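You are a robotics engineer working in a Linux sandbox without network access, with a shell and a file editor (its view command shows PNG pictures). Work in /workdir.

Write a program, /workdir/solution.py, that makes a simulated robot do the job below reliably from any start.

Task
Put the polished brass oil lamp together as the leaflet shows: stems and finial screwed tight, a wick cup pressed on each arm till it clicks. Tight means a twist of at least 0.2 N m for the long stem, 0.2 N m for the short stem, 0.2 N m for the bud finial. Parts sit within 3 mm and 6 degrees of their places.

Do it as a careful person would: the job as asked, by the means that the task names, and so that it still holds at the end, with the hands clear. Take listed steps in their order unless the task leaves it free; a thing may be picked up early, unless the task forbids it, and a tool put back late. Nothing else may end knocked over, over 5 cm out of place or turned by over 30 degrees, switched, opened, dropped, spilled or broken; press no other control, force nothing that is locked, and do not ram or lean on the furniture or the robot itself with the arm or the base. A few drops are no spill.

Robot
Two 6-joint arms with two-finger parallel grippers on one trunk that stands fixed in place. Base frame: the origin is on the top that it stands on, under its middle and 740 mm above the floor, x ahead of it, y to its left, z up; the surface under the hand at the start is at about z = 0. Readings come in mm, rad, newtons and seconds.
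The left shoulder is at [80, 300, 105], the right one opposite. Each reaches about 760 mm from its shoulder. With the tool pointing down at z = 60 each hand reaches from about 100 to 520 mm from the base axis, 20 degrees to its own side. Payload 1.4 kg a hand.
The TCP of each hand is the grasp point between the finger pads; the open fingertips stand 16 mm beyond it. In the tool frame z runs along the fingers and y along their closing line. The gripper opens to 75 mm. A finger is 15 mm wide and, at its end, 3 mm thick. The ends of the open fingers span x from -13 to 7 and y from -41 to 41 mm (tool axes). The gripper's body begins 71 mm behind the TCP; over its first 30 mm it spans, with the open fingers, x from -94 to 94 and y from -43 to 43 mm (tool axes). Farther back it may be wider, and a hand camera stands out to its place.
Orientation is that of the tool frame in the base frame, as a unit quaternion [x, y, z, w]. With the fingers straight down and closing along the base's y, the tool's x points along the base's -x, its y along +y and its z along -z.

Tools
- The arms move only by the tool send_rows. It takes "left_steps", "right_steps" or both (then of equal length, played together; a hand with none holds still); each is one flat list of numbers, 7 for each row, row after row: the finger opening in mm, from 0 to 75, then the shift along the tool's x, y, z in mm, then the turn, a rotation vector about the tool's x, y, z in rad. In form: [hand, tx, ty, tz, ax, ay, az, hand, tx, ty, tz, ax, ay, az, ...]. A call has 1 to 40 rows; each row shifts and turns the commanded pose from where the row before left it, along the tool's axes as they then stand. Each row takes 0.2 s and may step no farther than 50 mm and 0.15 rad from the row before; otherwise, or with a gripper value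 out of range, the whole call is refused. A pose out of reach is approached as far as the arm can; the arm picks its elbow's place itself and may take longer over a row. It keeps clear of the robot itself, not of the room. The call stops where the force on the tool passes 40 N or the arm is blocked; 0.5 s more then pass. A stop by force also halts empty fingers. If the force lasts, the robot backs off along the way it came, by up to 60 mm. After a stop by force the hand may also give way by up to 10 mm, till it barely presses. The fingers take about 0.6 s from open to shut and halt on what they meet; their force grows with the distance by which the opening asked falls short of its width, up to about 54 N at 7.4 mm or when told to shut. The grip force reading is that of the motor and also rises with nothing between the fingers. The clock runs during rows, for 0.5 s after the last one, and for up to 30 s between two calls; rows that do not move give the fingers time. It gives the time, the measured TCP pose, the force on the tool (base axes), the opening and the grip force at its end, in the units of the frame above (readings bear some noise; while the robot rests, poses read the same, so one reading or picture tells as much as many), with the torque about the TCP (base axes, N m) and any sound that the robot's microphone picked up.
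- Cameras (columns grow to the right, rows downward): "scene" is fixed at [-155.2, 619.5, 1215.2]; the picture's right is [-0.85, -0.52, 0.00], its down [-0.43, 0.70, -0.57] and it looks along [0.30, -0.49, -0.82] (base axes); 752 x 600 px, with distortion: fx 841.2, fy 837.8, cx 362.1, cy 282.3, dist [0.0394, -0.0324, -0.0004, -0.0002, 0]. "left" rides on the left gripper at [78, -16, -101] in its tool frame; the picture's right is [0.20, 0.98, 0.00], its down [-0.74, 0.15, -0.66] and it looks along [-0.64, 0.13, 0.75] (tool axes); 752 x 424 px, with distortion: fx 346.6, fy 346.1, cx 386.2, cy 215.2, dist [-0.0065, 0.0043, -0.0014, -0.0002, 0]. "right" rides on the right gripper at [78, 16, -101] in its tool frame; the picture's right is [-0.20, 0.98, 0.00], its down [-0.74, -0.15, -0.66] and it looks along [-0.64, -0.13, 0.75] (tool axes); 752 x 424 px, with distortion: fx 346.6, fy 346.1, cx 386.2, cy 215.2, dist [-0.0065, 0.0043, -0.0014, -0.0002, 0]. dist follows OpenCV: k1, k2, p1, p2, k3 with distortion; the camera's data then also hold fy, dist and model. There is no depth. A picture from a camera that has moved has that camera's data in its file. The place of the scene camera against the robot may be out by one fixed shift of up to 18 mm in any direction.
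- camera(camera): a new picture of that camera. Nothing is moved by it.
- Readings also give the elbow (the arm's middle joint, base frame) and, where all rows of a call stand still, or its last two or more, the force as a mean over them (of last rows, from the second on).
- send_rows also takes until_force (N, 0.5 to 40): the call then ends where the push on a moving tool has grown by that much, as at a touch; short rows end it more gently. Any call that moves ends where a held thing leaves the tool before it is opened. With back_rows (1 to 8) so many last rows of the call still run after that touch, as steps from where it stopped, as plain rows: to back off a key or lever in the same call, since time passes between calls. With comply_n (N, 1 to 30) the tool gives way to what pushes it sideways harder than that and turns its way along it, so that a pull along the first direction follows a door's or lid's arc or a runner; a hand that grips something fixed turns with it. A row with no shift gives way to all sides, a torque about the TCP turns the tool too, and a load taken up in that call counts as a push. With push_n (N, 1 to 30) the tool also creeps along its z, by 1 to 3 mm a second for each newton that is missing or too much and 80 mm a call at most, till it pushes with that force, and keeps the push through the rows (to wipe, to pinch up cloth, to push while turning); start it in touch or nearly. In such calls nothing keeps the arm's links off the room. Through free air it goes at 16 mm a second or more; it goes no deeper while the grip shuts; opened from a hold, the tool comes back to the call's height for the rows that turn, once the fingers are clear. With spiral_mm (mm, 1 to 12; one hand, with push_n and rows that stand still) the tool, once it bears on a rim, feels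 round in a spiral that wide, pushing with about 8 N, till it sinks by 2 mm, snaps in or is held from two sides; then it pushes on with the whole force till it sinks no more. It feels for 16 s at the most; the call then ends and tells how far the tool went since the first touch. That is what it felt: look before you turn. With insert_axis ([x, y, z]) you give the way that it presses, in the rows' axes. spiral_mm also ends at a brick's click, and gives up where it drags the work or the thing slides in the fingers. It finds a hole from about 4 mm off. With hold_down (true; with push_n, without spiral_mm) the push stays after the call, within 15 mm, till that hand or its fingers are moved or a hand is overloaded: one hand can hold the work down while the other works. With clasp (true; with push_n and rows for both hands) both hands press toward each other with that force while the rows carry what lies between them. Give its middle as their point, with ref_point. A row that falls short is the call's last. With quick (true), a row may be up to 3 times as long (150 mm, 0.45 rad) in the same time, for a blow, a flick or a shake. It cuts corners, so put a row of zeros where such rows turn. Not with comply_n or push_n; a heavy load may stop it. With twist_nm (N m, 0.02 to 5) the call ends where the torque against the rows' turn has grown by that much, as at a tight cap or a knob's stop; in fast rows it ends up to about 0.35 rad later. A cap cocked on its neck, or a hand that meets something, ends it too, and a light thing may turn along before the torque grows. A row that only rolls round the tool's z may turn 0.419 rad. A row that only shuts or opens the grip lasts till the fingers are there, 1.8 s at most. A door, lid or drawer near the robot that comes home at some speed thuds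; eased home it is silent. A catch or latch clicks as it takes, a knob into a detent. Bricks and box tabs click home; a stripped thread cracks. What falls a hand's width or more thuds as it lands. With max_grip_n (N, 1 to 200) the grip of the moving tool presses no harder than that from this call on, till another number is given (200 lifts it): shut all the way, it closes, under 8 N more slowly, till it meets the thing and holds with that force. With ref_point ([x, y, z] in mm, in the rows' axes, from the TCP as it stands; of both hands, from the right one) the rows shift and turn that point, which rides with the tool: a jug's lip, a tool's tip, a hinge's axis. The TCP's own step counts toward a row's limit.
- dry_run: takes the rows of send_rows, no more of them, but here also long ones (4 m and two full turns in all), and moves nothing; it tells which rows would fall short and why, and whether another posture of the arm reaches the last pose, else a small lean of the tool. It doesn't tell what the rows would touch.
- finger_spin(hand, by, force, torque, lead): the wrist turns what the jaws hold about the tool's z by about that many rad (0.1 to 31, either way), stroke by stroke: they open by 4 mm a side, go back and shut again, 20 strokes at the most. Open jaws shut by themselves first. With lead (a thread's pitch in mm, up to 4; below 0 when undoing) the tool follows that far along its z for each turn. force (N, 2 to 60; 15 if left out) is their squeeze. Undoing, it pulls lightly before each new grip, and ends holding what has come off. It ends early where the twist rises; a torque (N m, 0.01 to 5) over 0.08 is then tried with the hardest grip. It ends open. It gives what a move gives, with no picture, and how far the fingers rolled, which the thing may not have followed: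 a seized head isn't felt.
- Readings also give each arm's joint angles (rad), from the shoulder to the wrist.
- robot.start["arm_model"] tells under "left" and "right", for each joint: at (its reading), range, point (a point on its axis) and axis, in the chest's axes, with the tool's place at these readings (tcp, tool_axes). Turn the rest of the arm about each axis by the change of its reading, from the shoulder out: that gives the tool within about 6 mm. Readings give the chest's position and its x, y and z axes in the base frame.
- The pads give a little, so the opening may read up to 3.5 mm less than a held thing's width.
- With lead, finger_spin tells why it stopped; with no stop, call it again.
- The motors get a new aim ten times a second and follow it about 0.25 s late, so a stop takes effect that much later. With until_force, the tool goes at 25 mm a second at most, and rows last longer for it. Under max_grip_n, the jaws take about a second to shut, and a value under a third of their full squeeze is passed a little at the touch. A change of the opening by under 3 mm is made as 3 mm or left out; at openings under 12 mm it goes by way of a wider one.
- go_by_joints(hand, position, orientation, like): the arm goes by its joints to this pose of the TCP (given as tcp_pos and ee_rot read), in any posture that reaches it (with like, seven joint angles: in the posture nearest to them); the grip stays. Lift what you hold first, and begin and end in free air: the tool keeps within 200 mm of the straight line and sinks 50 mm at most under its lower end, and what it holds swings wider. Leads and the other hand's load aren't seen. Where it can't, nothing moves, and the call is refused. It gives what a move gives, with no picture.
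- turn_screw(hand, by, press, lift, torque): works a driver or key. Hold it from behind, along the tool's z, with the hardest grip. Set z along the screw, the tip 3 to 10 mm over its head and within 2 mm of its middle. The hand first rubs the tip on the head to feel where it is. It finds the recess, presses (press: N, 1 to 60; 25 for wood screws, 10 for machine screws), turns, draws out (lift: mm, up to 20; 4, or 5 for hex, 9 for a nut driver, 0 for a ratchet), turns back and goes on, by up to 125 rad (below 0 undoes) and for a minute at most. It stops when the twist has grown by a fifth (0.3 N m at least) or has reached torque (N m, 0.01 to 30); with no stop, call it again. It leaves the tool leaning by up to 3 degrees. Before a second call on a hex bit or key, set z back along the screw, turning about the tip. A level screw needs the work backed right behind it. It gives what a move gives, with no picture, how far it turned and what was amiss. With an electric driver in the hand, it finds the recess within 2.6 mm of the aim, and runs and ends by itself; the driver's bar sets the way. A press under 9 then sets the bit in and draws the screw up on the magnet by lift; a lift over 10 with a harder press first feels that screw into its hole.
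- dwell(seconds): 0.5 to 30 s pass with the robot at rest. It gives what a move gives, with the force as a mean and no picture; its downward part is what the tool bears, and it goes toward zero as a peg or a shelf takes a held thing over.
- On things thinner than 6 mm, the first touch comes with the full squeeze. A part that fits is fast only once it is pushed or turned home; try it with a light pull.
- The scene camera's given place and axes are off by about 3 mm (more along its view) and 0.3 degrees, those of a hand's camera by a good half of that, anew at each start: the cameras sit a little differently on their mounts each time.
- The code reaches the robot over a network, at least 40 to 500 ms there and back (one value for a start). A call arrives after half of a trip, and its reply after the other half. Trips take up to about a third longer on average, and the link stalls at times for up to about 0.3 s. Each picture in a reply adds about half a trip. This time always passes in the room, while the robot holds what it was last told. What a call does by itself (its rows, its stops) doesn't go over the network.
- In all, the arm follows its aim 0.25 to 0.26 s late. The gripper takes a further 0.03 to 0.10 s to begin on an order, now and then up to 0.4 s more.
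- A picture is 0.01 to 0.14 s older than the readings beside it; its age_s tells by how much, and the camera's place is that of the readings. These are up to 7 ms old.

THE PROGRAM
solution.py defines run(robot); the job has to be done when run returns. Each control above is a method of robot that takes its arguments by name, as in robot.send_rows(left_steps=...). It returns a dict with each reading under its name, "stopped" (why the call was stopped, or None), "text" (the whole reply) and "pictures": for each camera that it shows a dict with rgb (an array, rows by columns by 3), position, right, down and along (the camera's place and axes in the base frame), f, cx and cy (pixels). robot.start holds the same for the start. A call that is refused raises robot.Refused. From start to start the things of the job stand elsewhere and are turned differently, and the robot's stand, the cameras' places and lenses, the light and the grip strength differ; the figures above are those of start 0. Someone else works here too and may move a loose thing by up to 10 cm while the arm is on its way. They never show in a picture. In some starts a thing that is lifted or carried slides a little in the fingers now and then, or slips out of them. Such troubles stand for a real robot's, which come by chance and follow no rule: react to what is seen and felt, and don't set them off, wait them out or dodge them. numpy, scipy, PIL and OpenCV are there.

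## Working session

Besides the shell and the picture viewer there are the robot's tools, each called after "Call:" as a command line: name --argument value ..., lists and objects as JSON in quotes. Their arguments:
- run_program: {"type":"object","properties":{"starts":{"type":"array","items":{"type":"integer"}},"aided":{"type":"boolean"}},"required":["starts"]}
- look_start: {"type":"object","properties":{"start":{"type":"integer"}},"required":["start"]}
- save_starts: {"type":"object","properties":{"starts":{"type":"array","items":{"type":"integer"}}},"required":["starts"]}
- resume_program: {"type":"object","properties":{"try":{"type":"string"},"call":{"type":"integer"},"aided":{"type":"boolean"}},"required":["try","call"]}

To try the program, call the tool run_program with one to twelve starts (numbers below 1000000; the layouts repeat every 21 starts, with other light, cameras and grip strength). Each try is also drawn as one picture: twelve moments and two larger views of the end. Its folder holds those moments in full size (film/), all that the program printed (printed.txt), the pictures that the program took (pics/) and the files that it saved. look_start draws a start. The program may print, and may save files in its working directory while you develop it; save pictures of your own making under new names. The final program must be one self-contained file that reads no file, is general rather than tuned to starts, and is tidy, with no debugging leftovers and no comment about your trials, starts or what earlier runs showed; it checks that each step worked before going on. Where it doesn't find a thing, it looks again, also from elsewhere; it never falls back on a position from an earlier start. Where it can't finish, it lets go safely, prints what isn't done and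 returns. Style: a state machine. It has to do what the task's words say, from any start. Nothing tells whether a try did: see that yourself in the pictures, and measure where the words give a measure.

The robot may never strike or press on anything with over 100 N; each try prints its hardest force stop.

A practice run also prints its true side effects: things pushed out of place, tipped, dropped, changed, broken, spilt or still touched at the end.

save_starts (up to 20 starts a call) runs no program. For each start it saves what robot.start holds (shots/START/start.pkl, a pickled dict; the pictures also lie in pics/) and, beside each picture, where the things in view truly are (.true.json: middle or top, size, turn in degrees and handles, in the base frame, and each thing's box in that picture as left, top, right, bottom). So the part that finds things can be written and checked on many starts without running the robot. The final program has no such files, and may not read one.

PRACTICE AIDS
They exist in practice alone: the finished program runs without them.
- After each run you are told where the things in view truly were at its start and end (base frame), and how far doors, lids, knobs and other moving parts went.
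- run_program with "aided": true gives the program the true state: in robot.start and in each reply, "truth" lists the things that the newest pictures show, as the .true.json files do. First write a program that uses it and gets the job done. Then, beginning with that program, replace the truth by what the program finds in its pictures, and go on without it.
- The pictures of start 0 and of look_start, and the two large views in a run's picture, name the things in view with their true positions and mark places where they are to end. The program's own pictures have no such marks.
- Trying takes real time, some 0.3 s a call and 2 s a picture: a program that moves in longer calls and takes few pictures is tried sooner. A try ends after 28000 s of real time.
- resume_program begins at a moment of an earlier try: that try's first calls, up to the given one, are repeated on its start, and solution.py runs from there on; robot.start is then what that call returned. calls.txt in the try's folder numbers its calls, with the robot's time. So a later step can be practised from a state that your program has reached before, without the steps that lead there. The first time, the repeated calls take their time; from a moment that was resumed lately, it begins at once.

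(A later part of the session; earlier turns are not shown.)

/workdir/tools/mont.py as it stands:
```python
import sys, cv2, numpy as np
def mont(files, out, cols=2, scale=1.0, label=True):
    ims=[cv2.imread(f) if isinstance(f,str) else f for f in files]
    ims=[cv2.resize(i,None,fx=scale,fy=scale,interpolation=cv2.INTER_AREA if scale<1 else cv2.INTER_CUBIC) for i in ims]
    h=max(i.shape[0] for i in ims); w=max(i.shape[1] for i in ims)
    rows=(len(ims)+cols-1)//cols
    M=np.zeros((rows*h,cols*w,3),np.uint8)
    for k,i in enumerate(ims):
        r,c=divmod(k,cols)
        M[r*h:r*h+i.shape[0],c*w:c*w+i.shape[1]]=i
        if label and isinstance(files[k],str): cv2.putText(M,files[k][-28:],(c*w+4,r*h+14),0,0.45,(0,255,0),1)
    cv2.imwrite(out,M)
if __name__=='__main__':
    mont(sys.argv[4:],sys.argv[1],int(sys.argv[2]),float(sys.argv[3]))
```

View /workdir/my/m1.jpg

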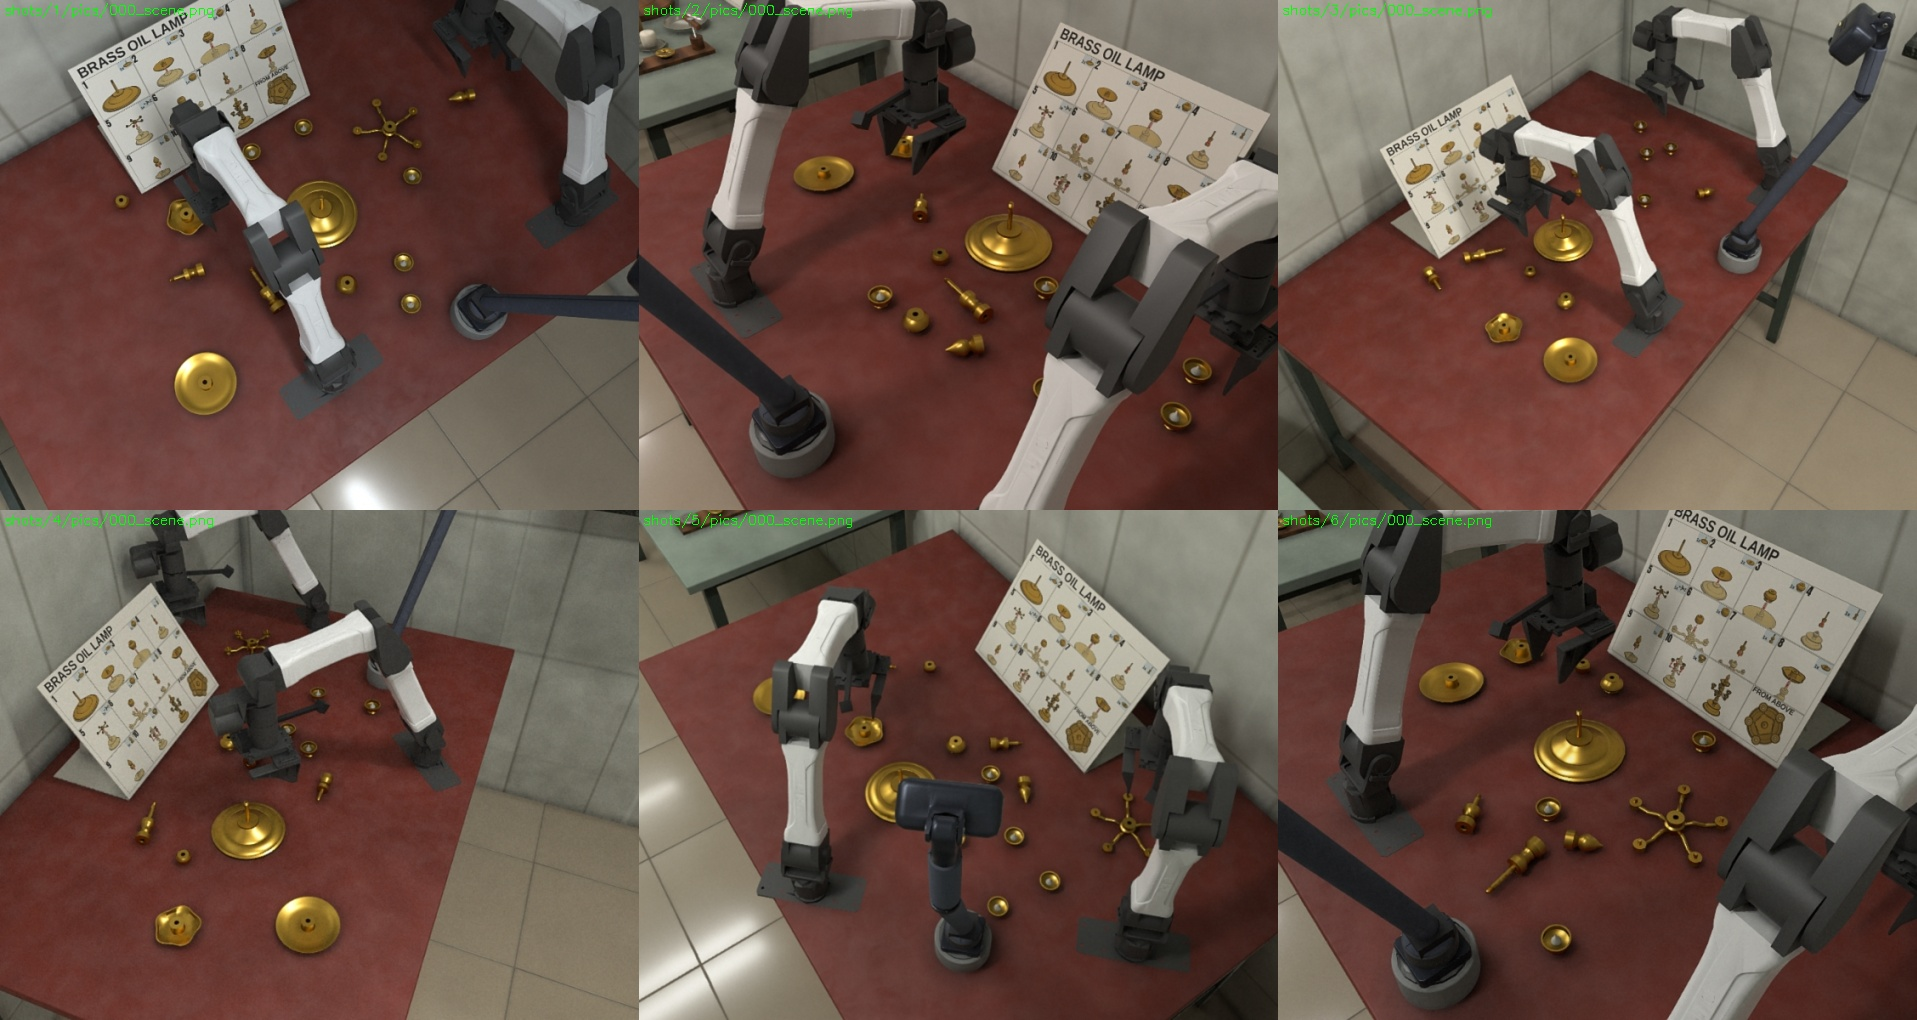

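```bash
cd /workdir && python3 tools/mont.py my/m1.jpg 4 0.64 shots/{7,8,9,10,11,12,13,14,15,16,17,18,19,20,21,22}/pics/000_scene.png
python3 - <<'EOF'
import json,pickle,collections
S=collections.defaultdict(set)
for s in range(40):
    for c in ['scene','left','right']:
        for t in json.load(open(f'shots/{s}/pics/000_{c}.true.json'))['things']:
            S[t['name']].add(tuple(t['size'])+tuple(t['foot_top_z'])+(t['tilt'],)+tuple(k for k in t if k not in ('name','centre','size','yaw','tilt','foot_top_z','box')))
for k,v in S.items(): print(k,v)
for s in range(40):
    d=pickle.load(open(f'shots/{s}/start.pkl','rb'))
    print(s,[(c,p['rgb'].shape[:2],p['f'],p['cx'],p['cy'],p.get('dist')) for c,p in d['pictures'].items() if c!='right'], d['chest position'])
EOF
```

```text
lamp foot {(150.0, 150.0, 91.0, 0.0, 91.0, 0)}
wide drip dish {(116.0, 116.0, 20.0, 0.0, 20.0, 0)}
large bead {(41.0, 39.0, 28.0, 0.0, 28.0, 0)}
five-armed ring {(148.0, 142.0, 24.0, 0.0, 24.0, 0)}
small bead {(30.0, 29.0, 20.0, 0.0, 20.0, 0)}
small star dish {(80.0, 80.0, 22.0, 0.0, 22.0, 0)}
long stem {(30.0, 30.0, 103.0, -2.0, 30.0, 92)}
short stem {(28.0, 28.0, 69.0, -2.0, 28.0, 92)}
bud finial {(28.0, 28.0, 54.0, -2.0, 29.0, 93)}
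wick cup {(37.0, 37.0, 22.0, 0.0, 22.0, 0)}
leaflet {(420.0, 193.0, 265.0, 0.0, 265.0, 0)}
0 [('scene', (600, 752), 841.2, 362.1, 282.3, array([ 0.0394, -0.0324, -0.0004, -0.0002,  0.    ])), ('left', (424, 752), 346.6, 386.2, 215.2, array([-0.0065,  0.0043, -0.0014, -0.0002,  0.    ]))] [-0.0, -0.0, 105.0]
1 [('scene', (600, 752), 841.2, 362.1, 282.3, array([ 0.0394, -0.0324, -0.0004, -0.0002,  0.    ])), ('left', (424, 752), 346.6, 386.2, 215.2, array([-0.0065,  0.0043, -0.0014, -0.0002,  0.    ]))] [-0.0, -0.0, 105.1]
2 [('scene', (600, 752), 765.8, 362.1, 282.3, array([ 0.0394, -0.0324, -0.0004, -0.0002,  0.    ])), ('left', (424, 752), 346.6, 386.2, 215.2, array([-0.0065,  0.0043, -0.0014, -0.0002,  0.    ]))] [0.0, -0.0, 105.0]
3 [('scene', (600, 752), 841.2, 362.1, 282.3, array([ 0.0394, -0.0324, -0.0004, -0.0002,  0.    ])), ('left', (424, 752), 346.6, 386.2, 215.2, array([-0.0065,  0.0043, -0.0014, -0.0002,  0.    ]))] [-0.1, 0.1, 104.9]
4 [('scene', (600, 752), 805.6, 362.1, 282.3, array([ 0.0394, -0.0324, -0.0004, -0.0002,  0.    ])), ('left', (424, 752), 346.6, 386.2, 215.2, array([-0.0065,  0.0043, -0.0014, -0.0002,  0.    ]))] [0.0, 0.1, 105.1]
5 [('scene', (600, 752), 841.2, 362.1, 282.3, array([ 0.0394, -0.0324, -0.0004, -0.0002,  0.    ])), ('left', (424, 752), 346.6, 386.2, 215.2, array([-0.0065,  0.0043, -0.0014, -0.0002,  0.    ]))] [-0.2, 0.1, 105.1]
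6 [('scene', (600, 752), 795.2, 362.1, 282.3, array([ 0.0394, -0.0324, -0.0004, -0.0002,  0.    ])), ('left', (424, 752), 346.6, 386.2, 215.2, array([-0.0065,  0.0043, -0.0014, -0.0002,  0.    ]))] [-0.1, 0.1, 105.1]
7 [('scene', (600, 752), 827.3, 362.1, 282.3, array([ 0.0394, -0.0324, -0.0004, -0.0002,  0.    ])), ('left', (424, 752), 346.6, 386.2, 215.2, array([-0.0065,  0.0043, -0.0014, -0.0002,  0.    ]))] [-0.0, 0.1, 105.1]
8 [('scene', (600, 752), 637.4, 362.1, 282.3, array([ 0.0394, -0.0324, -0.0004, -0.0002,  0.    ])), ('left', (424, 752), 346.6, 386.2, 215.2, array([-0.0065,  0.0043, -0.0014, -0.0002,  0.    ]))] [-0.0, -0.1, 105.0]
9 [('scene', (600, 752), 571.8, 362.1, 282.3, array([ 0.0394, -0.0324, -0.0004, -0.0002,  0.    ])), ('left', (424, 752), 346.6, 386.2, 215.2, array([-0.0065,  0.0043, -0.0014, -0.0002,  0.    ]))] [0.1, -0.1, 105.0]
10 [('scene', (600, 752), 680.8, 362.1, 282.3, array([ 0.0394, -0.0324, -0.0004, -0.0002,  0.    ])), ('left', (424, 752), 346.6, 386.2, 215.2, array([-0.0065,  0.0043, -0.0014, -0.0002,  0.    ]))] [-0.0, -0.2, 105.0]
11 [('scene', (600, 752), 590.6, 362.1, 282.3, array([ 0.0394, -0.0324, -0.0004, -0.0002,  0.    ])), ('left', (424, 752), 346.6, 386.2, 215.2, array([-0.0065,  0.0043, -0.0014, -0.0002,  0.    ]))] [-0.0, -0.1, 105.0]
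12 [('scene', (600, 752), 716.7, 362.1, 282.3, array([ 0.0394, -0.0324, -0.0004, -0.0002,  0.    ])), ('left', (424, 752), 346.6, 386.2, 215.2, array([-0.0065,  0.0043, -0.0014, -0.0002,  0.    ]))] [0.1, -0.1, 105.2]
13 [('scene', (600, 752), 763.7, 362.1, 282.3, array([ 0.0394, -0.0324, -0.0004, -0.0002,  0.    ])), ('left', (424, 752), 346.6, 386.2, 215.2, array([-0.0065,  0.0043, -0.0014, -0.0002,  0.    ]))] [0.0, -0.0, 105.0]
14 [('scene', (600, 752), 614.3, 362.1, 282.3, array([ 0.0394, -0.0324, -0.0004, -0.0002,  0.    ])), ('left', (424, 752), 346.6, 386.2, 215.2, array([-0.0065,  0.0043, -0.0014, -0.0002,  0.    ]))] [-0.0, 0.0, 104.9]
15 [('scene', (600, 752), 724.6, 362.1, 282.3, array([ 0.0394, -0.0324, -0.0004, -0.0002,  0.    ])), ('left', (424, 752), 346.6, 386.2, 215.2, array([-0.0065,  0.0043, -0.0014, -0.0002,  0.    ]))] [0.0, 0.0, 104.9]
16 [('scene', (600, 752), 841.2, 362.1, 282.3, array([ 0.0394, -0.0324, -0.0004, -0.0002,  0.    ])), ('left', (424, 752), 346.6, 386.2, 215.2, array([-0.0065,  0.0043, -0.0014, -0.0002,  0.    ]))] [-0.1, 0.0, 105.0]
17 [('scene', (600, 752), 772.4, 362.1, 282.3, array([ 0.0394, -0.0324, -0.0004, -0.0002,  0.    ])), ('left', (424, 752), 346.6, 386.2, 215.2, array([-0.0065,  0.0043, -0.0014, -0.0002,  0.    ]))] [-0.1, -0.0, 105.2]
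18 [('scene', (600, 752), 841.2, 362.1, 282.3, array([ 0.0394, -0.0324, -0.0004, -0.0002,  0.    ])), ('left', (424, 752), 346.6, 386.2, 215.2, array([-0.0065,  0.0043, -0.0014, -0.0002,  0.    ]))] [-0.1, -0.0, 104.9]
19 [('scene', (600, 752), 729.3, 362.1, 282.3, array([ 0.0394, -0.0324, -0.0004, -0.0002,  0.    ])), ('left', (424, 752), 346.6, 386.2, 215.2, array([-0.0065,  0.0043, -0.0014, -0.0002,  0.    ]))] [-0.0, 0.0, 104.8]
20 [('scene', (600, 752), 686.5, 362.1, 282.3, array([ 0.0394, -0.0324, -0.0004, -0.0002,  0.    ])), ('left', (424, 752), 346.6, 386.2, 215.2, array([-0.0065,  0.0043, -0.0014, -0.0002,  0.    ]))] [0.2, 0.1, 105.0]
21 [('scene', (600, 752), 800.7, 362.1, 282.3, array([ 0.0394, -0.0324, -0.0004, -0.0002,  0.    ])), ('left', (424, 752), 346.6, 386.2, 215.2, array([-0.0065,  0.0043, -0.0014, -0.0002,  0.    ]))] [0.0, -0.1, 104.9]
22 [('scene', (600, 752), 841.2, 362.1, 282.3, array([ 0.0394, -0.0324, -0.0004, -0.0002,  0.    ])), ('left', (424, 752), 346.6, 386.2, 215.2, array([-0.0065,  0.0043, -0.0014, -0.0002,  0.    ]))] [-0.1, -0.0, 104.9]
23 [('scene', (600, 752), 791.7, 362.1, 282.3, array([ 0.0394, -0.0324, -0.0004, -0.0002,  0.    ])), ('left', (424, 752), 346.6, 386.2, 215.2, array([-0.0065,  0.0043, -0.0014, -0.0002,  0.    ]))] [0.2, 0.2, 105.0]
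24 [('scene', (600, 752), 610.8, 362.1, 282.3, array([ 0.0394, -0.0324, -0.0004, -0.0002,  0.    ])), ('left', (424, 752), 346.6, 386.2, 215.2, array([-0.0065,  0.0043, -0.0014, -0.0002,  0.    ]))] [-0.1, 0.1, 105.0]
25 [('scene', (600, 752), 841.2, 362.1, 282.3, array([ 0.0394, -0.0324, -0.0004, -0.0002,  0.    ])), ('left', (424, 752), 346.6, 386.2, 215.2, array([-0.0065,  0.0043, -0.0014, -0.0002,  0.    ]))] [0.1, -0.2, 105.0]
26 [('scene', (600, 752), 733.7, 362.1, 282.3, array([ 0.0394, -0.0324, -0.0004, -0.0002,  0.    ])), ('left', (424, 752), 346.6, 386.2, 215.2, array([-0.0065,  0.0043, -0.0014, -0.0002,  0.    ]))] [-0.0, 0.1, 105.0]
27 [('scene', (600, 752), 785.9, 362.1, 282.3, array([ 0.0394, -0.0324, -0.0004, -0.0002,  0.    ])), ('left', (424, 752), 346.6, 386.2, 215.2, array([-0.0065,  0.0043, -0.0014, -0.0002,  0.    ]))] [0.0, 0.0, 104.9]
28 [('scene', (600, 752), 683.9, 362.1, 282.3, array([ 0.0394, -0.0324, -0.0004, -0.0002,  0.    ])), ('left', (424, 752), 346.6, 386.2, 215.2, array([-0.0065,  0.0043, -0.0014, -0.0002,  0.    ]))] [0.0, 0.1, 105.0]
29 [('scene', (600, 752), 595.3, 362.1, 282.3, array([ 0.0394, -0.0324, -0.0004, -0.0002,  0.    ])), ('left', (424, 752), 346.6, 386.2, 215.2, array([-0.0065,  0.0043, -0.0014, -0.0002,  0.    ]))] [-0.2, 0.2, 105.0]
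30 [('scene', (600, 752), 841.2, 362.1, 282.3, array([ 0.0394, -0.0324, -0.0004, -0.0002,  0.    ])), ('left', (424, 752), 346.6, 386.2, 215.2, array([-0.0065,  0.0043, -0.0014, -0.0002,  0.    ]))] [0.0, 0.0, 105.0]
31 [('scene', (600, 752), 707.9, 362.1, 282.3, array([ 0.0394, -0.0324, -0.0004, -0.0002,  0.    ])), ('left', (424, 752), 346.6, 386.2, 215.2, array([-0.0065,  0.0043, -0.0014, -0.0002,  0.    ]))] [-0.0, -0.2, 104.9]
32 [('scene', (600, 752), 841.2, 362.1, 282.3, array([ 0.0394, -0.0324, -0.0004, -0.0002,  0.    ])), ('left', (424, 752), 346.6, 386.2, 215.2, array([-0.0065,  0.0043, -0.0014, -0.0002,  0.    ]))] [-0.1, -0.0, 104.9]
33 [('scene', (600, 752), 646.4, 362.1, 282.3, array([ 0.0394, -0.0324, -0.0004, -0.0002,  0.    ])), ('left', (424, 752), 346.6, 386.2, 215.2, array([-0.0065,  0.0043, -0.0014, -0.0002,  0.    ]))] [-0.1, -0.2, 105.0]
34 [('scene', (600, 752), 758.2, 362.1, 282.3, array([ 0.0394, -0.0324, -0.0004, -0.0002,  0.    ])), ('left', (424, 752), 346.6, 386.2, 215.2, array([-0.0065,  0.0043, -0.0014, -0.0002,  0.    ]))] [-0.1, 0.0, 104.9]
35 [('scene', (600, 752), 841.2, 362.1, 282.3, array([ 0.0394, -0.0324, -0.0004, -0.0002,  0.    ])), ('left', (424, 752), 346.6, 386.2, 215.2, array([-0.0065,  0.0043, -0.0014, -0.0002,  0.    ]))] [0.0, -0.0, 104.9]
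36 [('scene', (600, 752), 841.2, 362.1, 282.3, array([ 0.0394, -0.0324, -0.0004, -0.0002,  0.    ])), ('left', (424, 752), 346.6, 386.2, 215.2, array([-0.0065,  0.0043, -0.0014, -0.0002,  0.    ]))] [0.1, -0.1, 105.0]
37 [('scene', (600, 752), 811.8, 362.1, 282.3, array([ 0.0394, -0.0324, -0.0004, -0.0002,  0.    ])), ('left', (424, 752), 346.6, 386.2, 215.2, array([-0.0065,  0.0043, -0.0014, -0.0002,  0.    ]))] [0.0, 0.0, 104.9]
38 [('scene', (600, 752), 766.8, 362.1, 282.3, array([ 0.0394, -0.0324, -0.0004, -0.0002,  0.    ])), ('left', (424, 752), 346.6, 386.2, 215.2, array([-0.0065,  0.0043, -0.0014, -0.0002,  0.    ]))] [0.1, 0.0, 105.0]
39 [('scene', (600, 752), 810.1, 362.1, 282.3, array([ 0.0394, -0.0324, -0.0004, -0.0002,  0.    ])), ('left', (424, 752), 346.6, 386.2, 215.2, array([-0.0065,  0.0043, -0.0014, -0.0002,  0.    ]))] [0.0, -0.2, 105.0]
```

View /workdir/my/m1.jpg

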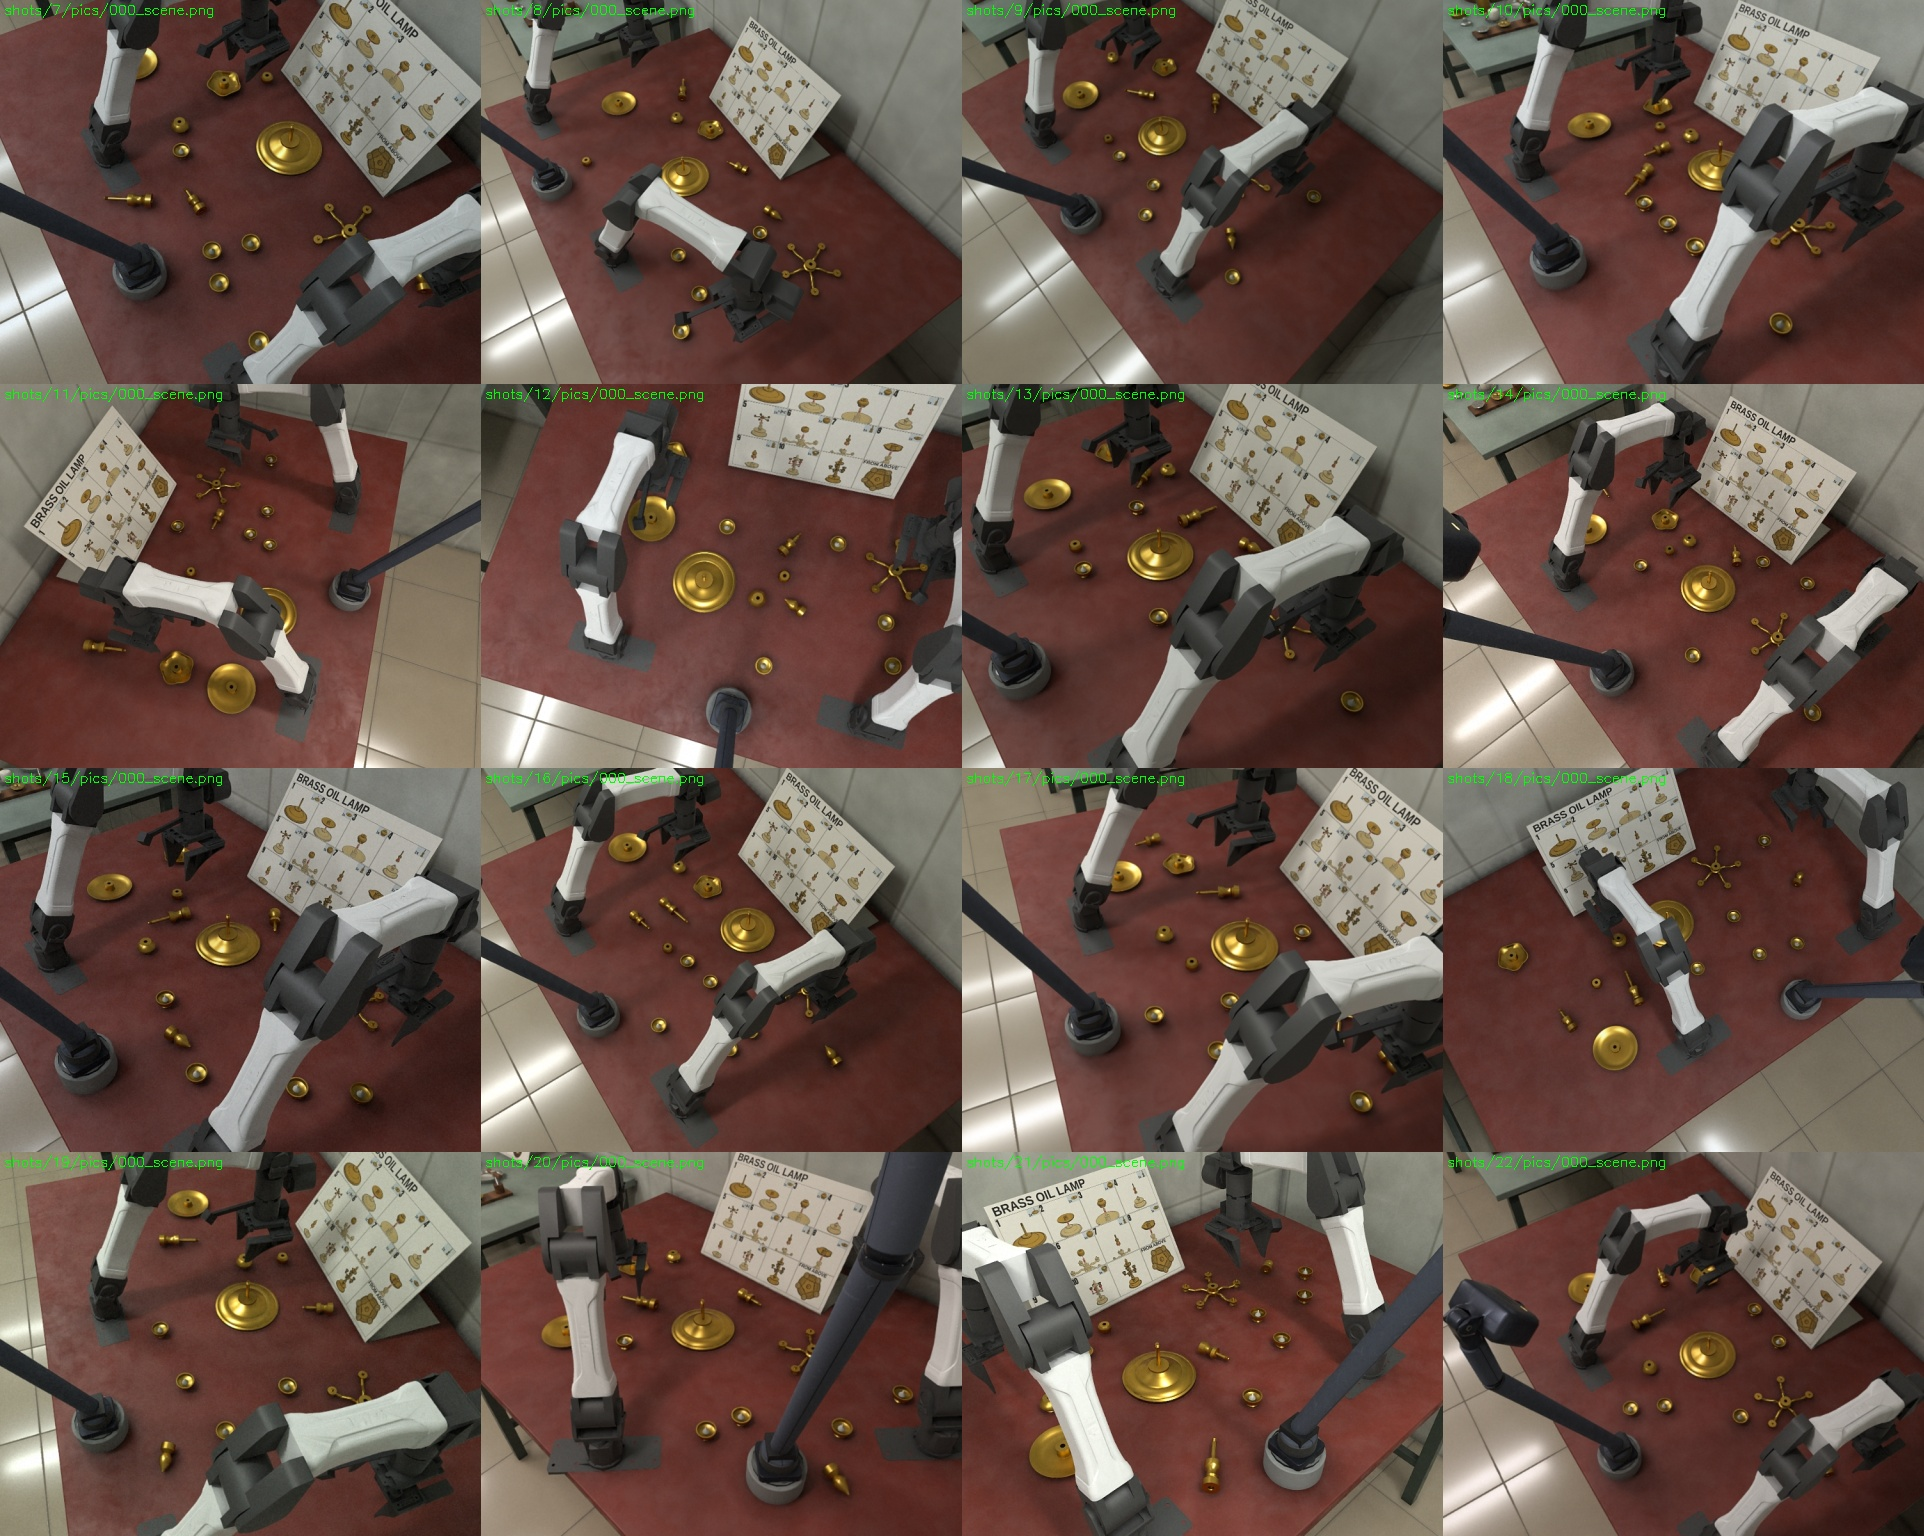

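```bash
cd /workdir && cat > kin.py <<'EOF'
import numpy as np
from scipy.spatial.transform import Rotation as Rot
def unit(v):
    v=np.asarray(v,float); return v/np.linalg.norm(v)
def rot(v):
    v=np.asarray(v,float); a=np.linalg.norm(v)
    if a<1e-12: return np.eye(3)
    x,y,z=v/a; K=np.array([[0,-z,y],[z,0,-x],[-y,x,0]])
    return np.eye(3)+np.sin(a)*K+(1-np.cos(a))*K@K
def rotvec(R): return Rot.from_matrix(R).as_rotvec()
J6=[0,1,3,4,5,6]
class Kin:
    def __init__(s,start,side):
        m=start['arm_model'][side]; c=np.array([0,0,105.])
        s.at=np.array(m['at'])[J6]; s.rng=np.array(m['range'])[J6]
        s.pt=np.array(m['point'])[J6]+c; s.ax=np.array([unit(a) for a in np.array(m['axis'])[J6]])
        s.p0=np.array(m['tcp'])+c; s.R0=Rot.from_matrix(np.array(m['tool_axes']).T).as_matrix()
    def chain(s,q):
        R=np.eye(3); t=np.zeros(3); P=[];A=[]
        for i in range(6):
            P.append(R@s.pt[i]+t); A.append(R@s.ax[i])
            Ri=rot(s.ax[i]*(q[i]-s.at[i])); t=t+R@(s.pt[i]-Ri@s.pt[i]); R=R@Ri
        return R@s.p0+t,R@s.R0,np.array(P),np.array(A)
    def fk(s,q): return s.chain(q)[:2]
    def ik(s,p,R,q=None,margin=0.03):
        q=np.array(s.at if q is None else q,float)
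        for it in range(80):
            pp,RR,P,A=s.chain(q)
            e=np.r_[p-pp,200*rotvec(R@RR.T)]
            if np.linalg.norm(e)<0.05: break
            J=np.r_[np.cross(A,pp-P).T,200*A.T]
            dq=np.linalg.solve(J.T@J+25*np.eye(6),J.T@e)
            dq*=min(1,0.4/np.abs(dq).max())
            q=np.clip(q+dq,s.rng[:,0]+margin,s.rng[:,1]-margin)
        return q,np.linalg.norm(e)
DOWN=np.diag([-1.,1,-1])
def tool(yaw,pitch=0,roll=0):
    "yaw about base z; pitch>0 swings the fingers away from the camera side (forward)"
    return rot([0,0,yaw])@rot([0,-pitch,0])@DOWN@rot([0,0,roll])
EOF
python3 - <<'EOF'
import pickle,numpy as np
from kin import *
np.set_printoptions(precision=2,suppress=True,linewidth=150)
for s in [0,8,5]:
  d=pickle.load(open(f'shots/{s}/start.pkl','rb'))
  for side in ['left','right']:
    k=Kin(d,side)
    q0=np.array([0,0,np.pi/2,0,np.pi/2,0])
    p,R,P,A=k.chain(q0)
    print(side,p,R.T.ravel()); print(np.c_[P,A])
    print(k.R0-Rot.from_quat(d[side+'_ee_rot']).as_matrix())
EOF
```

```text
left [565.28 300.   385.04] [-0.  0. -1.  0.  1.  0.  1. -0. -0.]
[[ 60.   300.    64.1    0.     0.    -1.  ]
 [ 80.   299.94 105.     0.     1.     0.  ]
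 [ 80.01 299.95 369.06   0.     1.     0.  ]
 [324.94 299.91 429.02   0.     1.    -0.  ]
 [398.91 299.97 468.53   0.    -0.     1.  ]
 [434.28 299.93 429.07  -1.     0.     0.  ]]
[[ 0. -0. -0.]
 [-0.  0. -0.]
 [ 0.  0.  0.]]
right [ 565.24 -300.09  385.09] [ 0. -0. -1.  0.  1. -0.  1. -0.  0.]
[[  60.   -300.     64.1     0.      0.      1.  ]
 [  80.   -299.94  105.      0.      1.      0.  ]
 [  80.   -300.02  369.08    0.      1.     -0.  ]
 [ 324.94 -300.04  429.02    0.      1.      0.  ]
 [ 398.91 -299.99  468.52   -0.     -0.     -1.  ]
 [ 434.29 -300.01  429.04    1.     -0.      0.  ]]
[[-0. -0.  0.]
 [-0.  0. -0.]
 [-0. -0. -0.]]
left [565.29 300.03 385.04] [ 0. -0. -1. -0.  1. -0.  1.  0.  0.]
[[ 60.   300.    64.1    0.     0.    -1.  ]
 [ 80.   300.02 105.    -0.     1.     0.  ]
 [ 79.98 299.97 369.03  -0.     1.    -0.  ]
 [325.01 300.02 429.07  -0.     1.    -0.  ]
 [398.97 300.04 468.48  -0.    -0.     1.  ]
 [434.33 300.   429.05  -1.    -0.    -0.  ]]
[[-0. -0.  0.]
 [-0. -0. -0.]
 [-0. -0. -0.]]
right [ 565.3  -299.96  384.97] [-0. -0. -1.  0.  1. -0.  1. -0. -0.]
[[  60.   -300.     64.1     0.      0.      1.  ]
 [  79.99 -300.03  105.      0.      1.      0.  ]
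 [  80.03 -300.03  369.03    0.      1.      0.  ]
 [ 325.05 -300.01  429.03    0.      1.     -0.  ]
 [ 399.08 -299.99  468.49   -0.      0.     -1.  ]
 [ 434.36 -299.99  429.      1.     -0.     -0.  ]]
[[-0.  0.  0.]
 [ 0.  0.  0.]
 [-0.  0. -0.]]
left [565.3  300.03 385.09] [ 0.  0. -1.  0.  1.  0.  1. -0.  0.]
[[ 60.   300.    64.1    0.     0.    -1.  ]
 [ 80.   299.93 105.     0.     1.     0.  ]
 [ 79.97 299.95 369.05   0.     1.     0.  ]
 [324.99 299.93 429.09   0.     1.     0.  ]
 [399.05 299.97 468.6   -0.    -0.     1.  ]
 [434.31 299.98 429.06  -1.     0.    -0.  ]]
[[ 0.  0. -0.]
 [ 0.  0.  0.]
 [ 0.  0.  0.]]
right [ 565.26 -300.05  385.11] [ 0.  0. -1.  0.  1.  0.  1. -0.  0.]
[[  60.   -300.     64.1     0.      0.      1.  ]
 [  80.   -299.95  105.      0.      1.      0.  ]
 [  79.98 -300.02  369.05    0.      1.      0.  ]
 [ 324.97 -299.97  429.04    0.      1.     -0.  ]
 [ 398.97 -300.04  468.57    0.     -0.     -1.  ]
 [ 434.2  -300.06  429.07    1.     -0.      0.  ]]
[[ 0. -0. -0.]
 [-0.  0. -0.]
 [ 0. -0.  0.]]
```

Call:
look_start --start 20

```text
t: 0.0
left_tcp_pos: [396.6, 297.2, 114.5]
left_ee_rot: [0.0, 1.0, -0.002, -0.013]
left_contact_force: [-0.1, -0.2, -0.1]
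left_wrist_torque: [0.03, 0.03, 0.01]
left_gripper_width: 74.9
left_gripper_force: 0.0
left_joint angles: [0.005, 0.45, 0.0, 1.318, 1.4, 1.567, 0.005]
left_elbow: [195.1, 299.0, 342.9]
right_tcp_pos: [396.6, -297.3, 121.6]
right_ee_rot: [0.001, 1.0, 0.002, -0.016]
right_contact_force: [0.1, 0.1, 0.2]
right_wrist_torque: [0.02, -0.04, 0.03]
right_gripper_width: 74.9
right_gripper_force: 0.1
right_joint angles: [0.005, 0.457, 0.0, 1.279, 1.436, 1.567, 0.007]
right_elbow: [196.8, -299.0, 342.0]
chest position: [0.2, 0.1, 105.0]
chest axes: [[1.0, 0.0, 0.0], [0.0, 1.0, 0.0], [0.0, 0.0, 1.0]]
pictures: runs/003_start20/pics/000_scene.png, runs/003_start20/pics/000_right.png, runs/003_start20/pics/000_left.png
```

View /workdir/runs/003_start20/pics/000_scene.png

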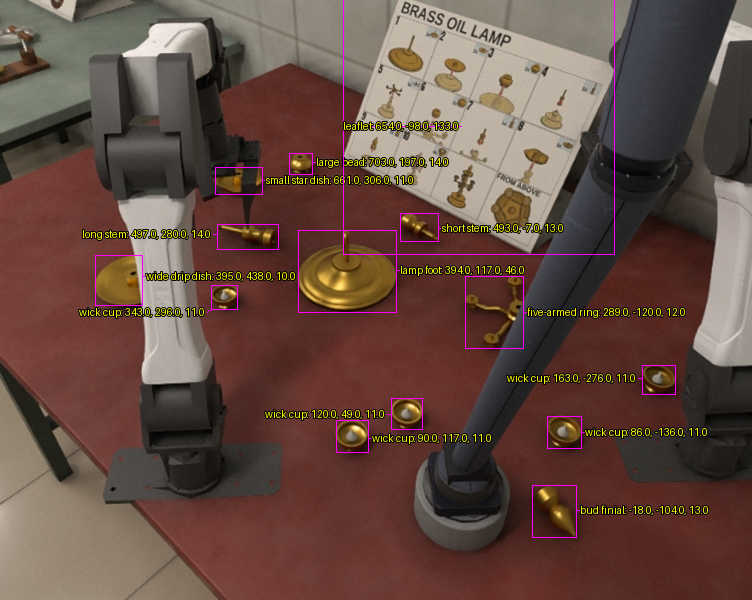

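```bash
cd /workdir && cat > dev.py <<'EOF'
import numpy as np, pickle, time, os
from kin import *
np.set_printoptions(precision=2,suppress=True,linewidth=170)
class Rec:
    "records every call"
    def __init__(s,robot): s.r=robot; s.log=[('start',{},s.strip(robot.start))]; s.start=robot.start; s.Refused=robot.Refused; s.last=robot.start
    def strip(s,d):
        d=dict(d); d['pictures']={c:{k:v for k,v in p.items() if k!='rgb'} for c,p in (d.get('pictures') or {}).items()}; return d
    def __getattr__(s,n):
        f=getattr(s.r,n)
        def g(**kw):
            t=time.time(); d=f(**kw); e=s.strip(d); e['wall']=time.time()-t; s.log.append((n,kw,e))
            if 'left_tcp_pos' in d: s.last=d
            return d
        return g
    def save(s): pickle.dump(s.log,open('log.pkl','wb'))
class Arm:
    def __init__(s,r,side):
        s.r=r; s.side=side; s.k=Kin(pickle.load(open('/workdir/shots/0/start.pkl','rb')) if 'arm_model' not in r.start else r.start,side); s.sync(); s.w=75
    def meas(s):
        d=s.r.last; return np.array(d[s.side+'_tcp_pos']),Rot.from_quat(d[s.side+'_ee_rot']).as_matrix()
    def q(s): return np.array(s.r.last[s.side+'_joint angles'])[J6]
    def sync(s): s.p,s.R=s.meas()
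    def rows(s,p,R,mm=40,rad=0.12):
        n=max(1,int(np.ceil(max(np.linalg.norm(p-s.p)/mm,np.linalg.norm(rotvec(s.R.T@R))/rad))))
        dp=(p-s.p)/n; dv=rotvec(s.R.T@R)/n; out=[]
        for i in range(n):
            out+=[s.w,*(s.R.T@dp),*dv]; s.p=s.p+dp; s.R=s.R@rot(dv)
        return [float(x) for x in out]
    def go(s,p,R=None,mm=40,rad=0.12,**kw):
        rows=s.rows(np.array(p,float),s.R if R is None else R,mm,rad)
        d=s.r.send_rows(**{s.side+'_steps':rows},**kw)
        s.show(d); return d
    def show(s,d):
        mp,mR=s.meas()
        print(s.side,'t',d['t'],'cmd',s.p,'err',mp-s.p,np.degrees(rotvec(mR@s.R.T)),'F',d[s.side+'_contact_force'],'w',d[s.side+'_gripper_width'],d['stopped'])
EOF
cat > solution.py <<'EOF'
import sys,os
sys.path.insert(0,'/workdir')
from dev import *
def run(robot):
    print(os.getcwd(), [a for a in dir(robot) if not a.startswith('_')])
    r=Rec(robot)
    try:
        L=Arm(r,'left'); Rr=Arm(r,'right')
        d=L.go([380,250,250],tool(0,0.3)); print(d['text']); print(d.keys(), d['pictures'].keys())
        Rr.go([380,-280,250],tool(0,0.3))
        for y in (70,-50):
            for x,z in ((590,250),(540,150)):
                L.go([x,y,z],tool(-0.25,0.35))
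                d=r.camera(camera='left')
        print(d['text']); print(d.keys()); print(d.get('truth'))
        L.go([380,250,250],tool(0,0.3))
        for y in (-170,):
            for x,z in ((590,250),(540,150)):
                Rr.go([x,y,z],tool(0.25,0.35))
                r.camera(camera='right')
        Rr.go([560,-190,80],tool(0.25,0.35))
        r.camera(camera='right')
        d=r.dry_run(right_steps=[75,0,0,600,0,0,0]); print(d)
    finally:
        r.save()
EOF
```

```text
(no output)
```

Call:
run_program --starts '[0]' --aided true

```text
start 0: the program ran to its end; ended at 20 s after 18 calls; force stops 0; side effects: none; picture: runs/004_start0/film.png
truly, at the start (base frame, mm): lamp foot middle [322.0, 39.0, 46.0], turned -5.0 degrees; wide drip dish middle [280.0, 282.0, 10.0], turned -4.0 degrees; large bead middle [391.0, 246.0, 14.0], turned 72.0 degrees; five-armed ring middle [468.0, -250.0, 12.0], turned -15.0 degrees; small bead middle [521.0, 40.0, 10.0], turned 86.0 degrees; small star dish middle [494.0, 138.0, 11.0], turned 105.0 degrees; long stem middle [86.0, 106.0, 14.0], turned -46.0 degrees; short stem middle [291.0, -87.0, 13.0], turned -163.0 degrees; bud finial middle [456.0, -431.0, 13.0], turned -61.0 degrees; wick cup middle [321.0, -250.0, 11.0], turned 125.0 degrees; wick cup middle [146.0, -51.0, 11.0], turned 23.0 degrees; wick cup middle [225.0, -223.0, 11.0], turned -63.0 degrees; wick cup middle [366.0, -472.0, 11.0], turned 112.0 degrees; wick cup middle [299.0, -389.0, 11.0], turned 164.0 degrees; leaflet middle [689.0, -51.0, 133.0], turned -88.0 degrees
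truly, at the end (base frame, mm): lamp foot middle [322.0, 39.0, 46.0], turned -5.0 degrees; wide drip dish middle [280.0, 282.0, 10.0], turned -4.0 degrees; large bead middle [391.0, 246.0, 14.0], turned 72.0 degrees; five-armed ring middle [468.0, -250.0, 12.0], turned -15.0 degrees; small bead middle [521.0, 40.0, 10.0], turned 86.0 degrees; small star dish middle [494.0, 138.0, 11.0], turned 105.0 degrees; long stem middle [86.0, 106.0, 14.0], turned -46.0 degrees; short stem middle [291.0, -87.0, 13.0], turned -163.0 degrees; bud finial middle [456.0, -431.0, 13.0], turned -61.0 degrees; wick cup middle [321.0, -250.0, 11.0], turned 125.0 degrees; wick cup middle [146.0, -51.0, 11.0], turned 23.0 degrees; wick cup middle [225.0, -223.0, 11.0], turned -63.0 degrees; wick cup middle [366.0, -472.0, 11.0], turned 112.0 degrees; wick cup middle [299.0, -389.0, 11.0], turned 164.0 degrees; leaflet middle [689.0, -51.0, 133.0], turned -88.0 degrees
-0.67   4.5  -13.06] F [0.2, 0.9, 1.9] w 75.0 None
{'stopped': None, 'text': 'right hand would fall short: row 1 (row 1: joint 2 at its end (1 is at the shoulder); short by 62.0 mm and 0.0 rad; no clear posture reaches the last pose from here)', 'right hand would fall short': 'row 1 (row 1: joint 2 at its end (1 is at the shoulder); short by 62.0 mm and 0.0 rad; no clear posture reaches the last pose from here)', 'truth': [{'name': 'lamp foot', 'centre': [322.0, 39.0, 46.0], 'size': [150.0, 150.0, 91.0], 'yaw': -5.0, 'tilt': 0, 'foot_top_z': [0.0, 91.0]}, {'name': 'wide drip dish', 'centre': [280.0, 282.0, 10.0], 'size': [116.0, 116.0, 20.0], 'yaw': -4.0, 'tilt': 0, 'foot_top_z': [0.0, 20.0]}, {'name': 'large bead', 'centre': [391.0, 246.0, 14.0], 'size': [41.0, 39.0, 28.0], 'yaw': 72.0, 'tilt': 0, 'foot_top_z': [0.0, 28.0]},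 {'name': 'five-armed ring', 'centre': [468.0, -250.0, 12.0], 'size': [148.0, 142.0, 24.0], 'yaw': -15.0, 'tilt': 0, 'foot_top_z': [0.0, 24.0]}, {'name': 'small bead', 'centre': [521.0, 40.0, 10.0], 'size': [30.0, 29.0, 20.0], 'yaw': 86.0, 'tilt': 0, 'foot_top_z': [0.0, 20.0]}, {'name': 'small star dish', 'centre': [494.0, 138.0, 11.0], 'size': [80.0, 80.0, 22.0], 'yaw': 105.0, 'tilt': 0, 'foot_top_z': [0.0, 22.0]}, {'name': 'long stem', 'centre': [86.0, 106.0, 14.0], 'size': [30.0, 30.0, 103.0], 'yaw': -46.0, 'tilt': 92, 'foot_top_z': [-2.0, 30.0]}, {'name': 'short stem', 'centre': [291.0, -87.0, 13.0], 'size': [28.0, 28.0, 69.0], 'yaw': -163.0, 'tilt': 92, 'foot_top_z': [-2.0, 28.0]}, {'name': 'bud finial', 'centre': [456.0, -431.0, 13.0], 'size': [28.0, 28.0, 54.0], 'yaw': -61.0, 'tilt': 93, 'foot_top_z': [-2.0, 29.0]}, {'name': 'wick cup', 'centre': [321.0, -250.0, 11.0], 'size': [37.0, 37.0, 22.0], 'yaw': 125.0, 'tilt': 0, 'foot_top_z': [0.0, 22.0]}, {'name': 'wick cup', 'centre': [146.0, -51.0, 11.0], 'size': [37.0, 37.0, 22.0], 'yaw': 23.0, 'tilt': 0, 'foot_top_z': [0.0, 22.0]}, {'name': 'wick cup', 'centre': [225.0, -223.0, 11.0], 'size': [37.0, 37.0, 22.0], 'yaw': -63.0, 'tilt': 0, 'foot_top_z': [0.0, 22.0]}, {'name': 'wick cup', 'centre': [366.0, -472.0, 11.0], 'size': [37.0, 37.0, 22.0], 'yaw': 112.0, 'tilt': 0, 'foot_top_z': [0.0, 22.0]}, {'name': 'wick cup', 'centre': [299.0, -389.0, 11.0], 'size': [37.0, 37.0, 22.0], 'yaw': 164.0, 'tilt': 0, 'foot_top_z': [0.0, 22.0]}, {'name': 'leaflet', 'centre': [689.0, -51.0, 133.0], 'size': [420.0, 193.0, 265.0], 'yaw': -88.0, 'tilt': 0, 'foot_top_z': [0.0, 265.0]}], 'pictures': {}}
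```

```bash
cd /workdir; ls runs/004_start0 runs/004_start0/*/; cut -c1-400 runs/004_start0/printed.txt | head -70; cat runs/004_start0/calls.txt | cut -c1-200 | head
```

```text
runs/004_start0:
calls.txt
film
film.png
log.pkl
pics
printed.txt
solution.py

runs/004_start0/film/:
00_0s.png
01_0s.png
02_7s.png
03_7s.png
04_7s.png
05_12s.png
06_12s.png
07_17s.png
08_17s.png
09_17s.png
10_20s.png
11_20s.png

runs/004_start0/pics/:
000_left.json
000_left.png
000_right.json
000_right.png
000_scene.json
000_scene.png
004_left.json
004_left.png
007_left.json
007_left.png
009_left.json
009_left.png
011_left.json
011_left.png
015_right.json
015_right.png
018_right.json
018_right.png
020_right.json
020_right.png
/workdir/runs/004_start0 ['Refused', 'start']
left t 1.5 cmd [380. 250. 250.] err [  1.9   4.6 -16.6] [-0.15  1.45  0.21] F [-3.3, 0.1, -2.3] w 75.0 None
t: 1.5
left_tcp_pos: [381.9, 254.6, 233.4]
left_ee_rot: [-0.002, 0.991, -0.001, 0.137]
left_contact_force: [-3.3, 0.1, -2.3]
left_wrist_torque: [-0.03, -0.03, -0.02]
left_gripper_width: 75.0
left_gripper_force: 0.1
left_joint angles: [0.14, 0.22, 0.0, 1.121, 1.529, 1.607, 0.138]
left_elbow: [137.0, 289.1, 362.9]
left hand out of reach, approached as far as the arm can: row 4 (row 4: joint 4 at its end (1 is at the shoulder); short by 14.0 mm and 0.017 rad)
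right_tcp_pos: [398.4, -296.2, 119.3]
right_ee_rot: [-0.002, 1.0, 0.003, -0.015]
right_contact_force: [0.0, -0.5, 0.3]
right_wrist_torque: [0.0, -0.01, -0.02]
right_gripper_width: 75.0
right_gripper_force: 0.1
right_joint angles: [0.007, 0.461, 0.0, 1.283, 1.426, 1.566, 0.005]
right_elbow: [196.9, -298.9, 341.0]
left joints allow a turn about the tool's z of: [2.269, -1.92]
chest position: [-0.0, -0.0, 105.0]
chest axes: [[1.0, 0.0, 0.0], [0.0, 1.0, 0.0], [0.0, 0.0, 1.0]]
dict_keys(['stopped', 'text', 't', 'left_tcp_pos', 'left_ee_rot', 'left_contact_force', 'left_wrist_torque', 'left_gripper_width', 'left_gripper_force', 'left_joint angles', 'left_elbow', 'left hand out of reach, approached as far as the arm can', 'right_tcp_pos', 'right_ee_rot', 'right_contact_force', 'right_wrist_torque', 'right_gripper_width', 'right_gripper_force', 'right_joint angles', 'right
right t 3.2 cmd [ 380. -280.  250.] err [  2.2  -1.6 -21.2] [-0.1   2.71 -0.13] F [0.2, -0.4, -1.0] w 75.0 None
left t 4.3 cmd [590.  70. 250.] err [-195.   173.1  -16. ] [ 0.16  3.75 13.45] F [-1.9, 0.4, -2.4] w 75.0 None
left t 6.6 cmd [540.  70. 150.] err [-198.7  160.9  -12.4] [-0.05  3.77 13.3 ] F [2.5, 0.8, 2.2] w 75.0 None
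left t 9.3 cmd [590. -50. 250.] err [-182.2  195.1  -33.5] [ 0.15  3.5  13.34] F [0.9, -0.4, 0.2] w 75.0 None
left t 11.3 cmd [540. -50. 150.] err [-184.   180.4  -31.8] [ 0.05  3.65 13.32] F [3.4, -1.5, 0.9] w 75.0 None
taken
dict_keys(['stopped', 'text', 'taken', 'truth', 'pictures'])
[{'name': 'lamp foot', 'centre': [322.0, 39.0, 46.0], 'size': [150.0, 150.0, 91.0], 'yaw': -5.0, 'tilt': 0, 'foot_top_z': [0.0, 91.0]}, {'name': 'wide drip dish', 'centre': [280.0, 282.0, 10.0], 'size': [116.0, 116.0, 20.0], 'yaw': -4.0, 'tilt': 0, 'foot_top_z': [0.0, 20.0]}, {'name': 'large bead', 'centre': [391.0, 246.0, 14.0], 'size': [41.0, 39.0, 28.0], 'yaw': 72.0, 'tilt': 0, 'foot_top_z': [0
left t 14.2 cmd [380. 250. 250.] err [-189.9   74.1  -49.9] [ 0.44  2.65 10.16] F [0.6, 0.0, -1.1] w 75.0 None
right t 15.4 cmd [ 590. -170.  250.] err [-189.3 -103.2  -20.9] [ -0.53   4.29 -13.04] F [-2.3, -0.1, -2.6] w 75.0 None
right t 17.4 cmd [ 540. -170.  150.] err [-198.9  -91.9  -17.3] [ -0.43   5.1  -12.88] F [2.8, -0.1, 1.6] w 75.0 None
right t 19.2 cmd [ 560. -190.   80.] err [-208.3  -95.6  -16.8] [ -0.67   4.5  -13.06] F [0.2, 0.9, 1.9] w 75.0 None
{'stopped': None, 'text': 'right hand would fall short: row 1 (row 1: joint 2 at its end (1 is at the shoulder); short by 62.0 mm and 0.0 rad; no clear posture reaches the last pose from here)', 'right hand would fall short': 'row 1 (row 1: joint 2 at its end (1 is at the shoulder); short by 62.0 mm and 0.0 rad; no clear posture reaches the last pose from here)', 'truth': [{'name': 'lamp foot', 'c
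1 1.5 s send_rows
2 3.2 s send_rows
3 4.3 s send_rows
4 4.7 s camera
5 6.6 s send_rows
6 7.0 s camera
7 9.3 s send_rows
8 9.7 s camera
9 11.3 s send_rows
10 11.8 s camera
```

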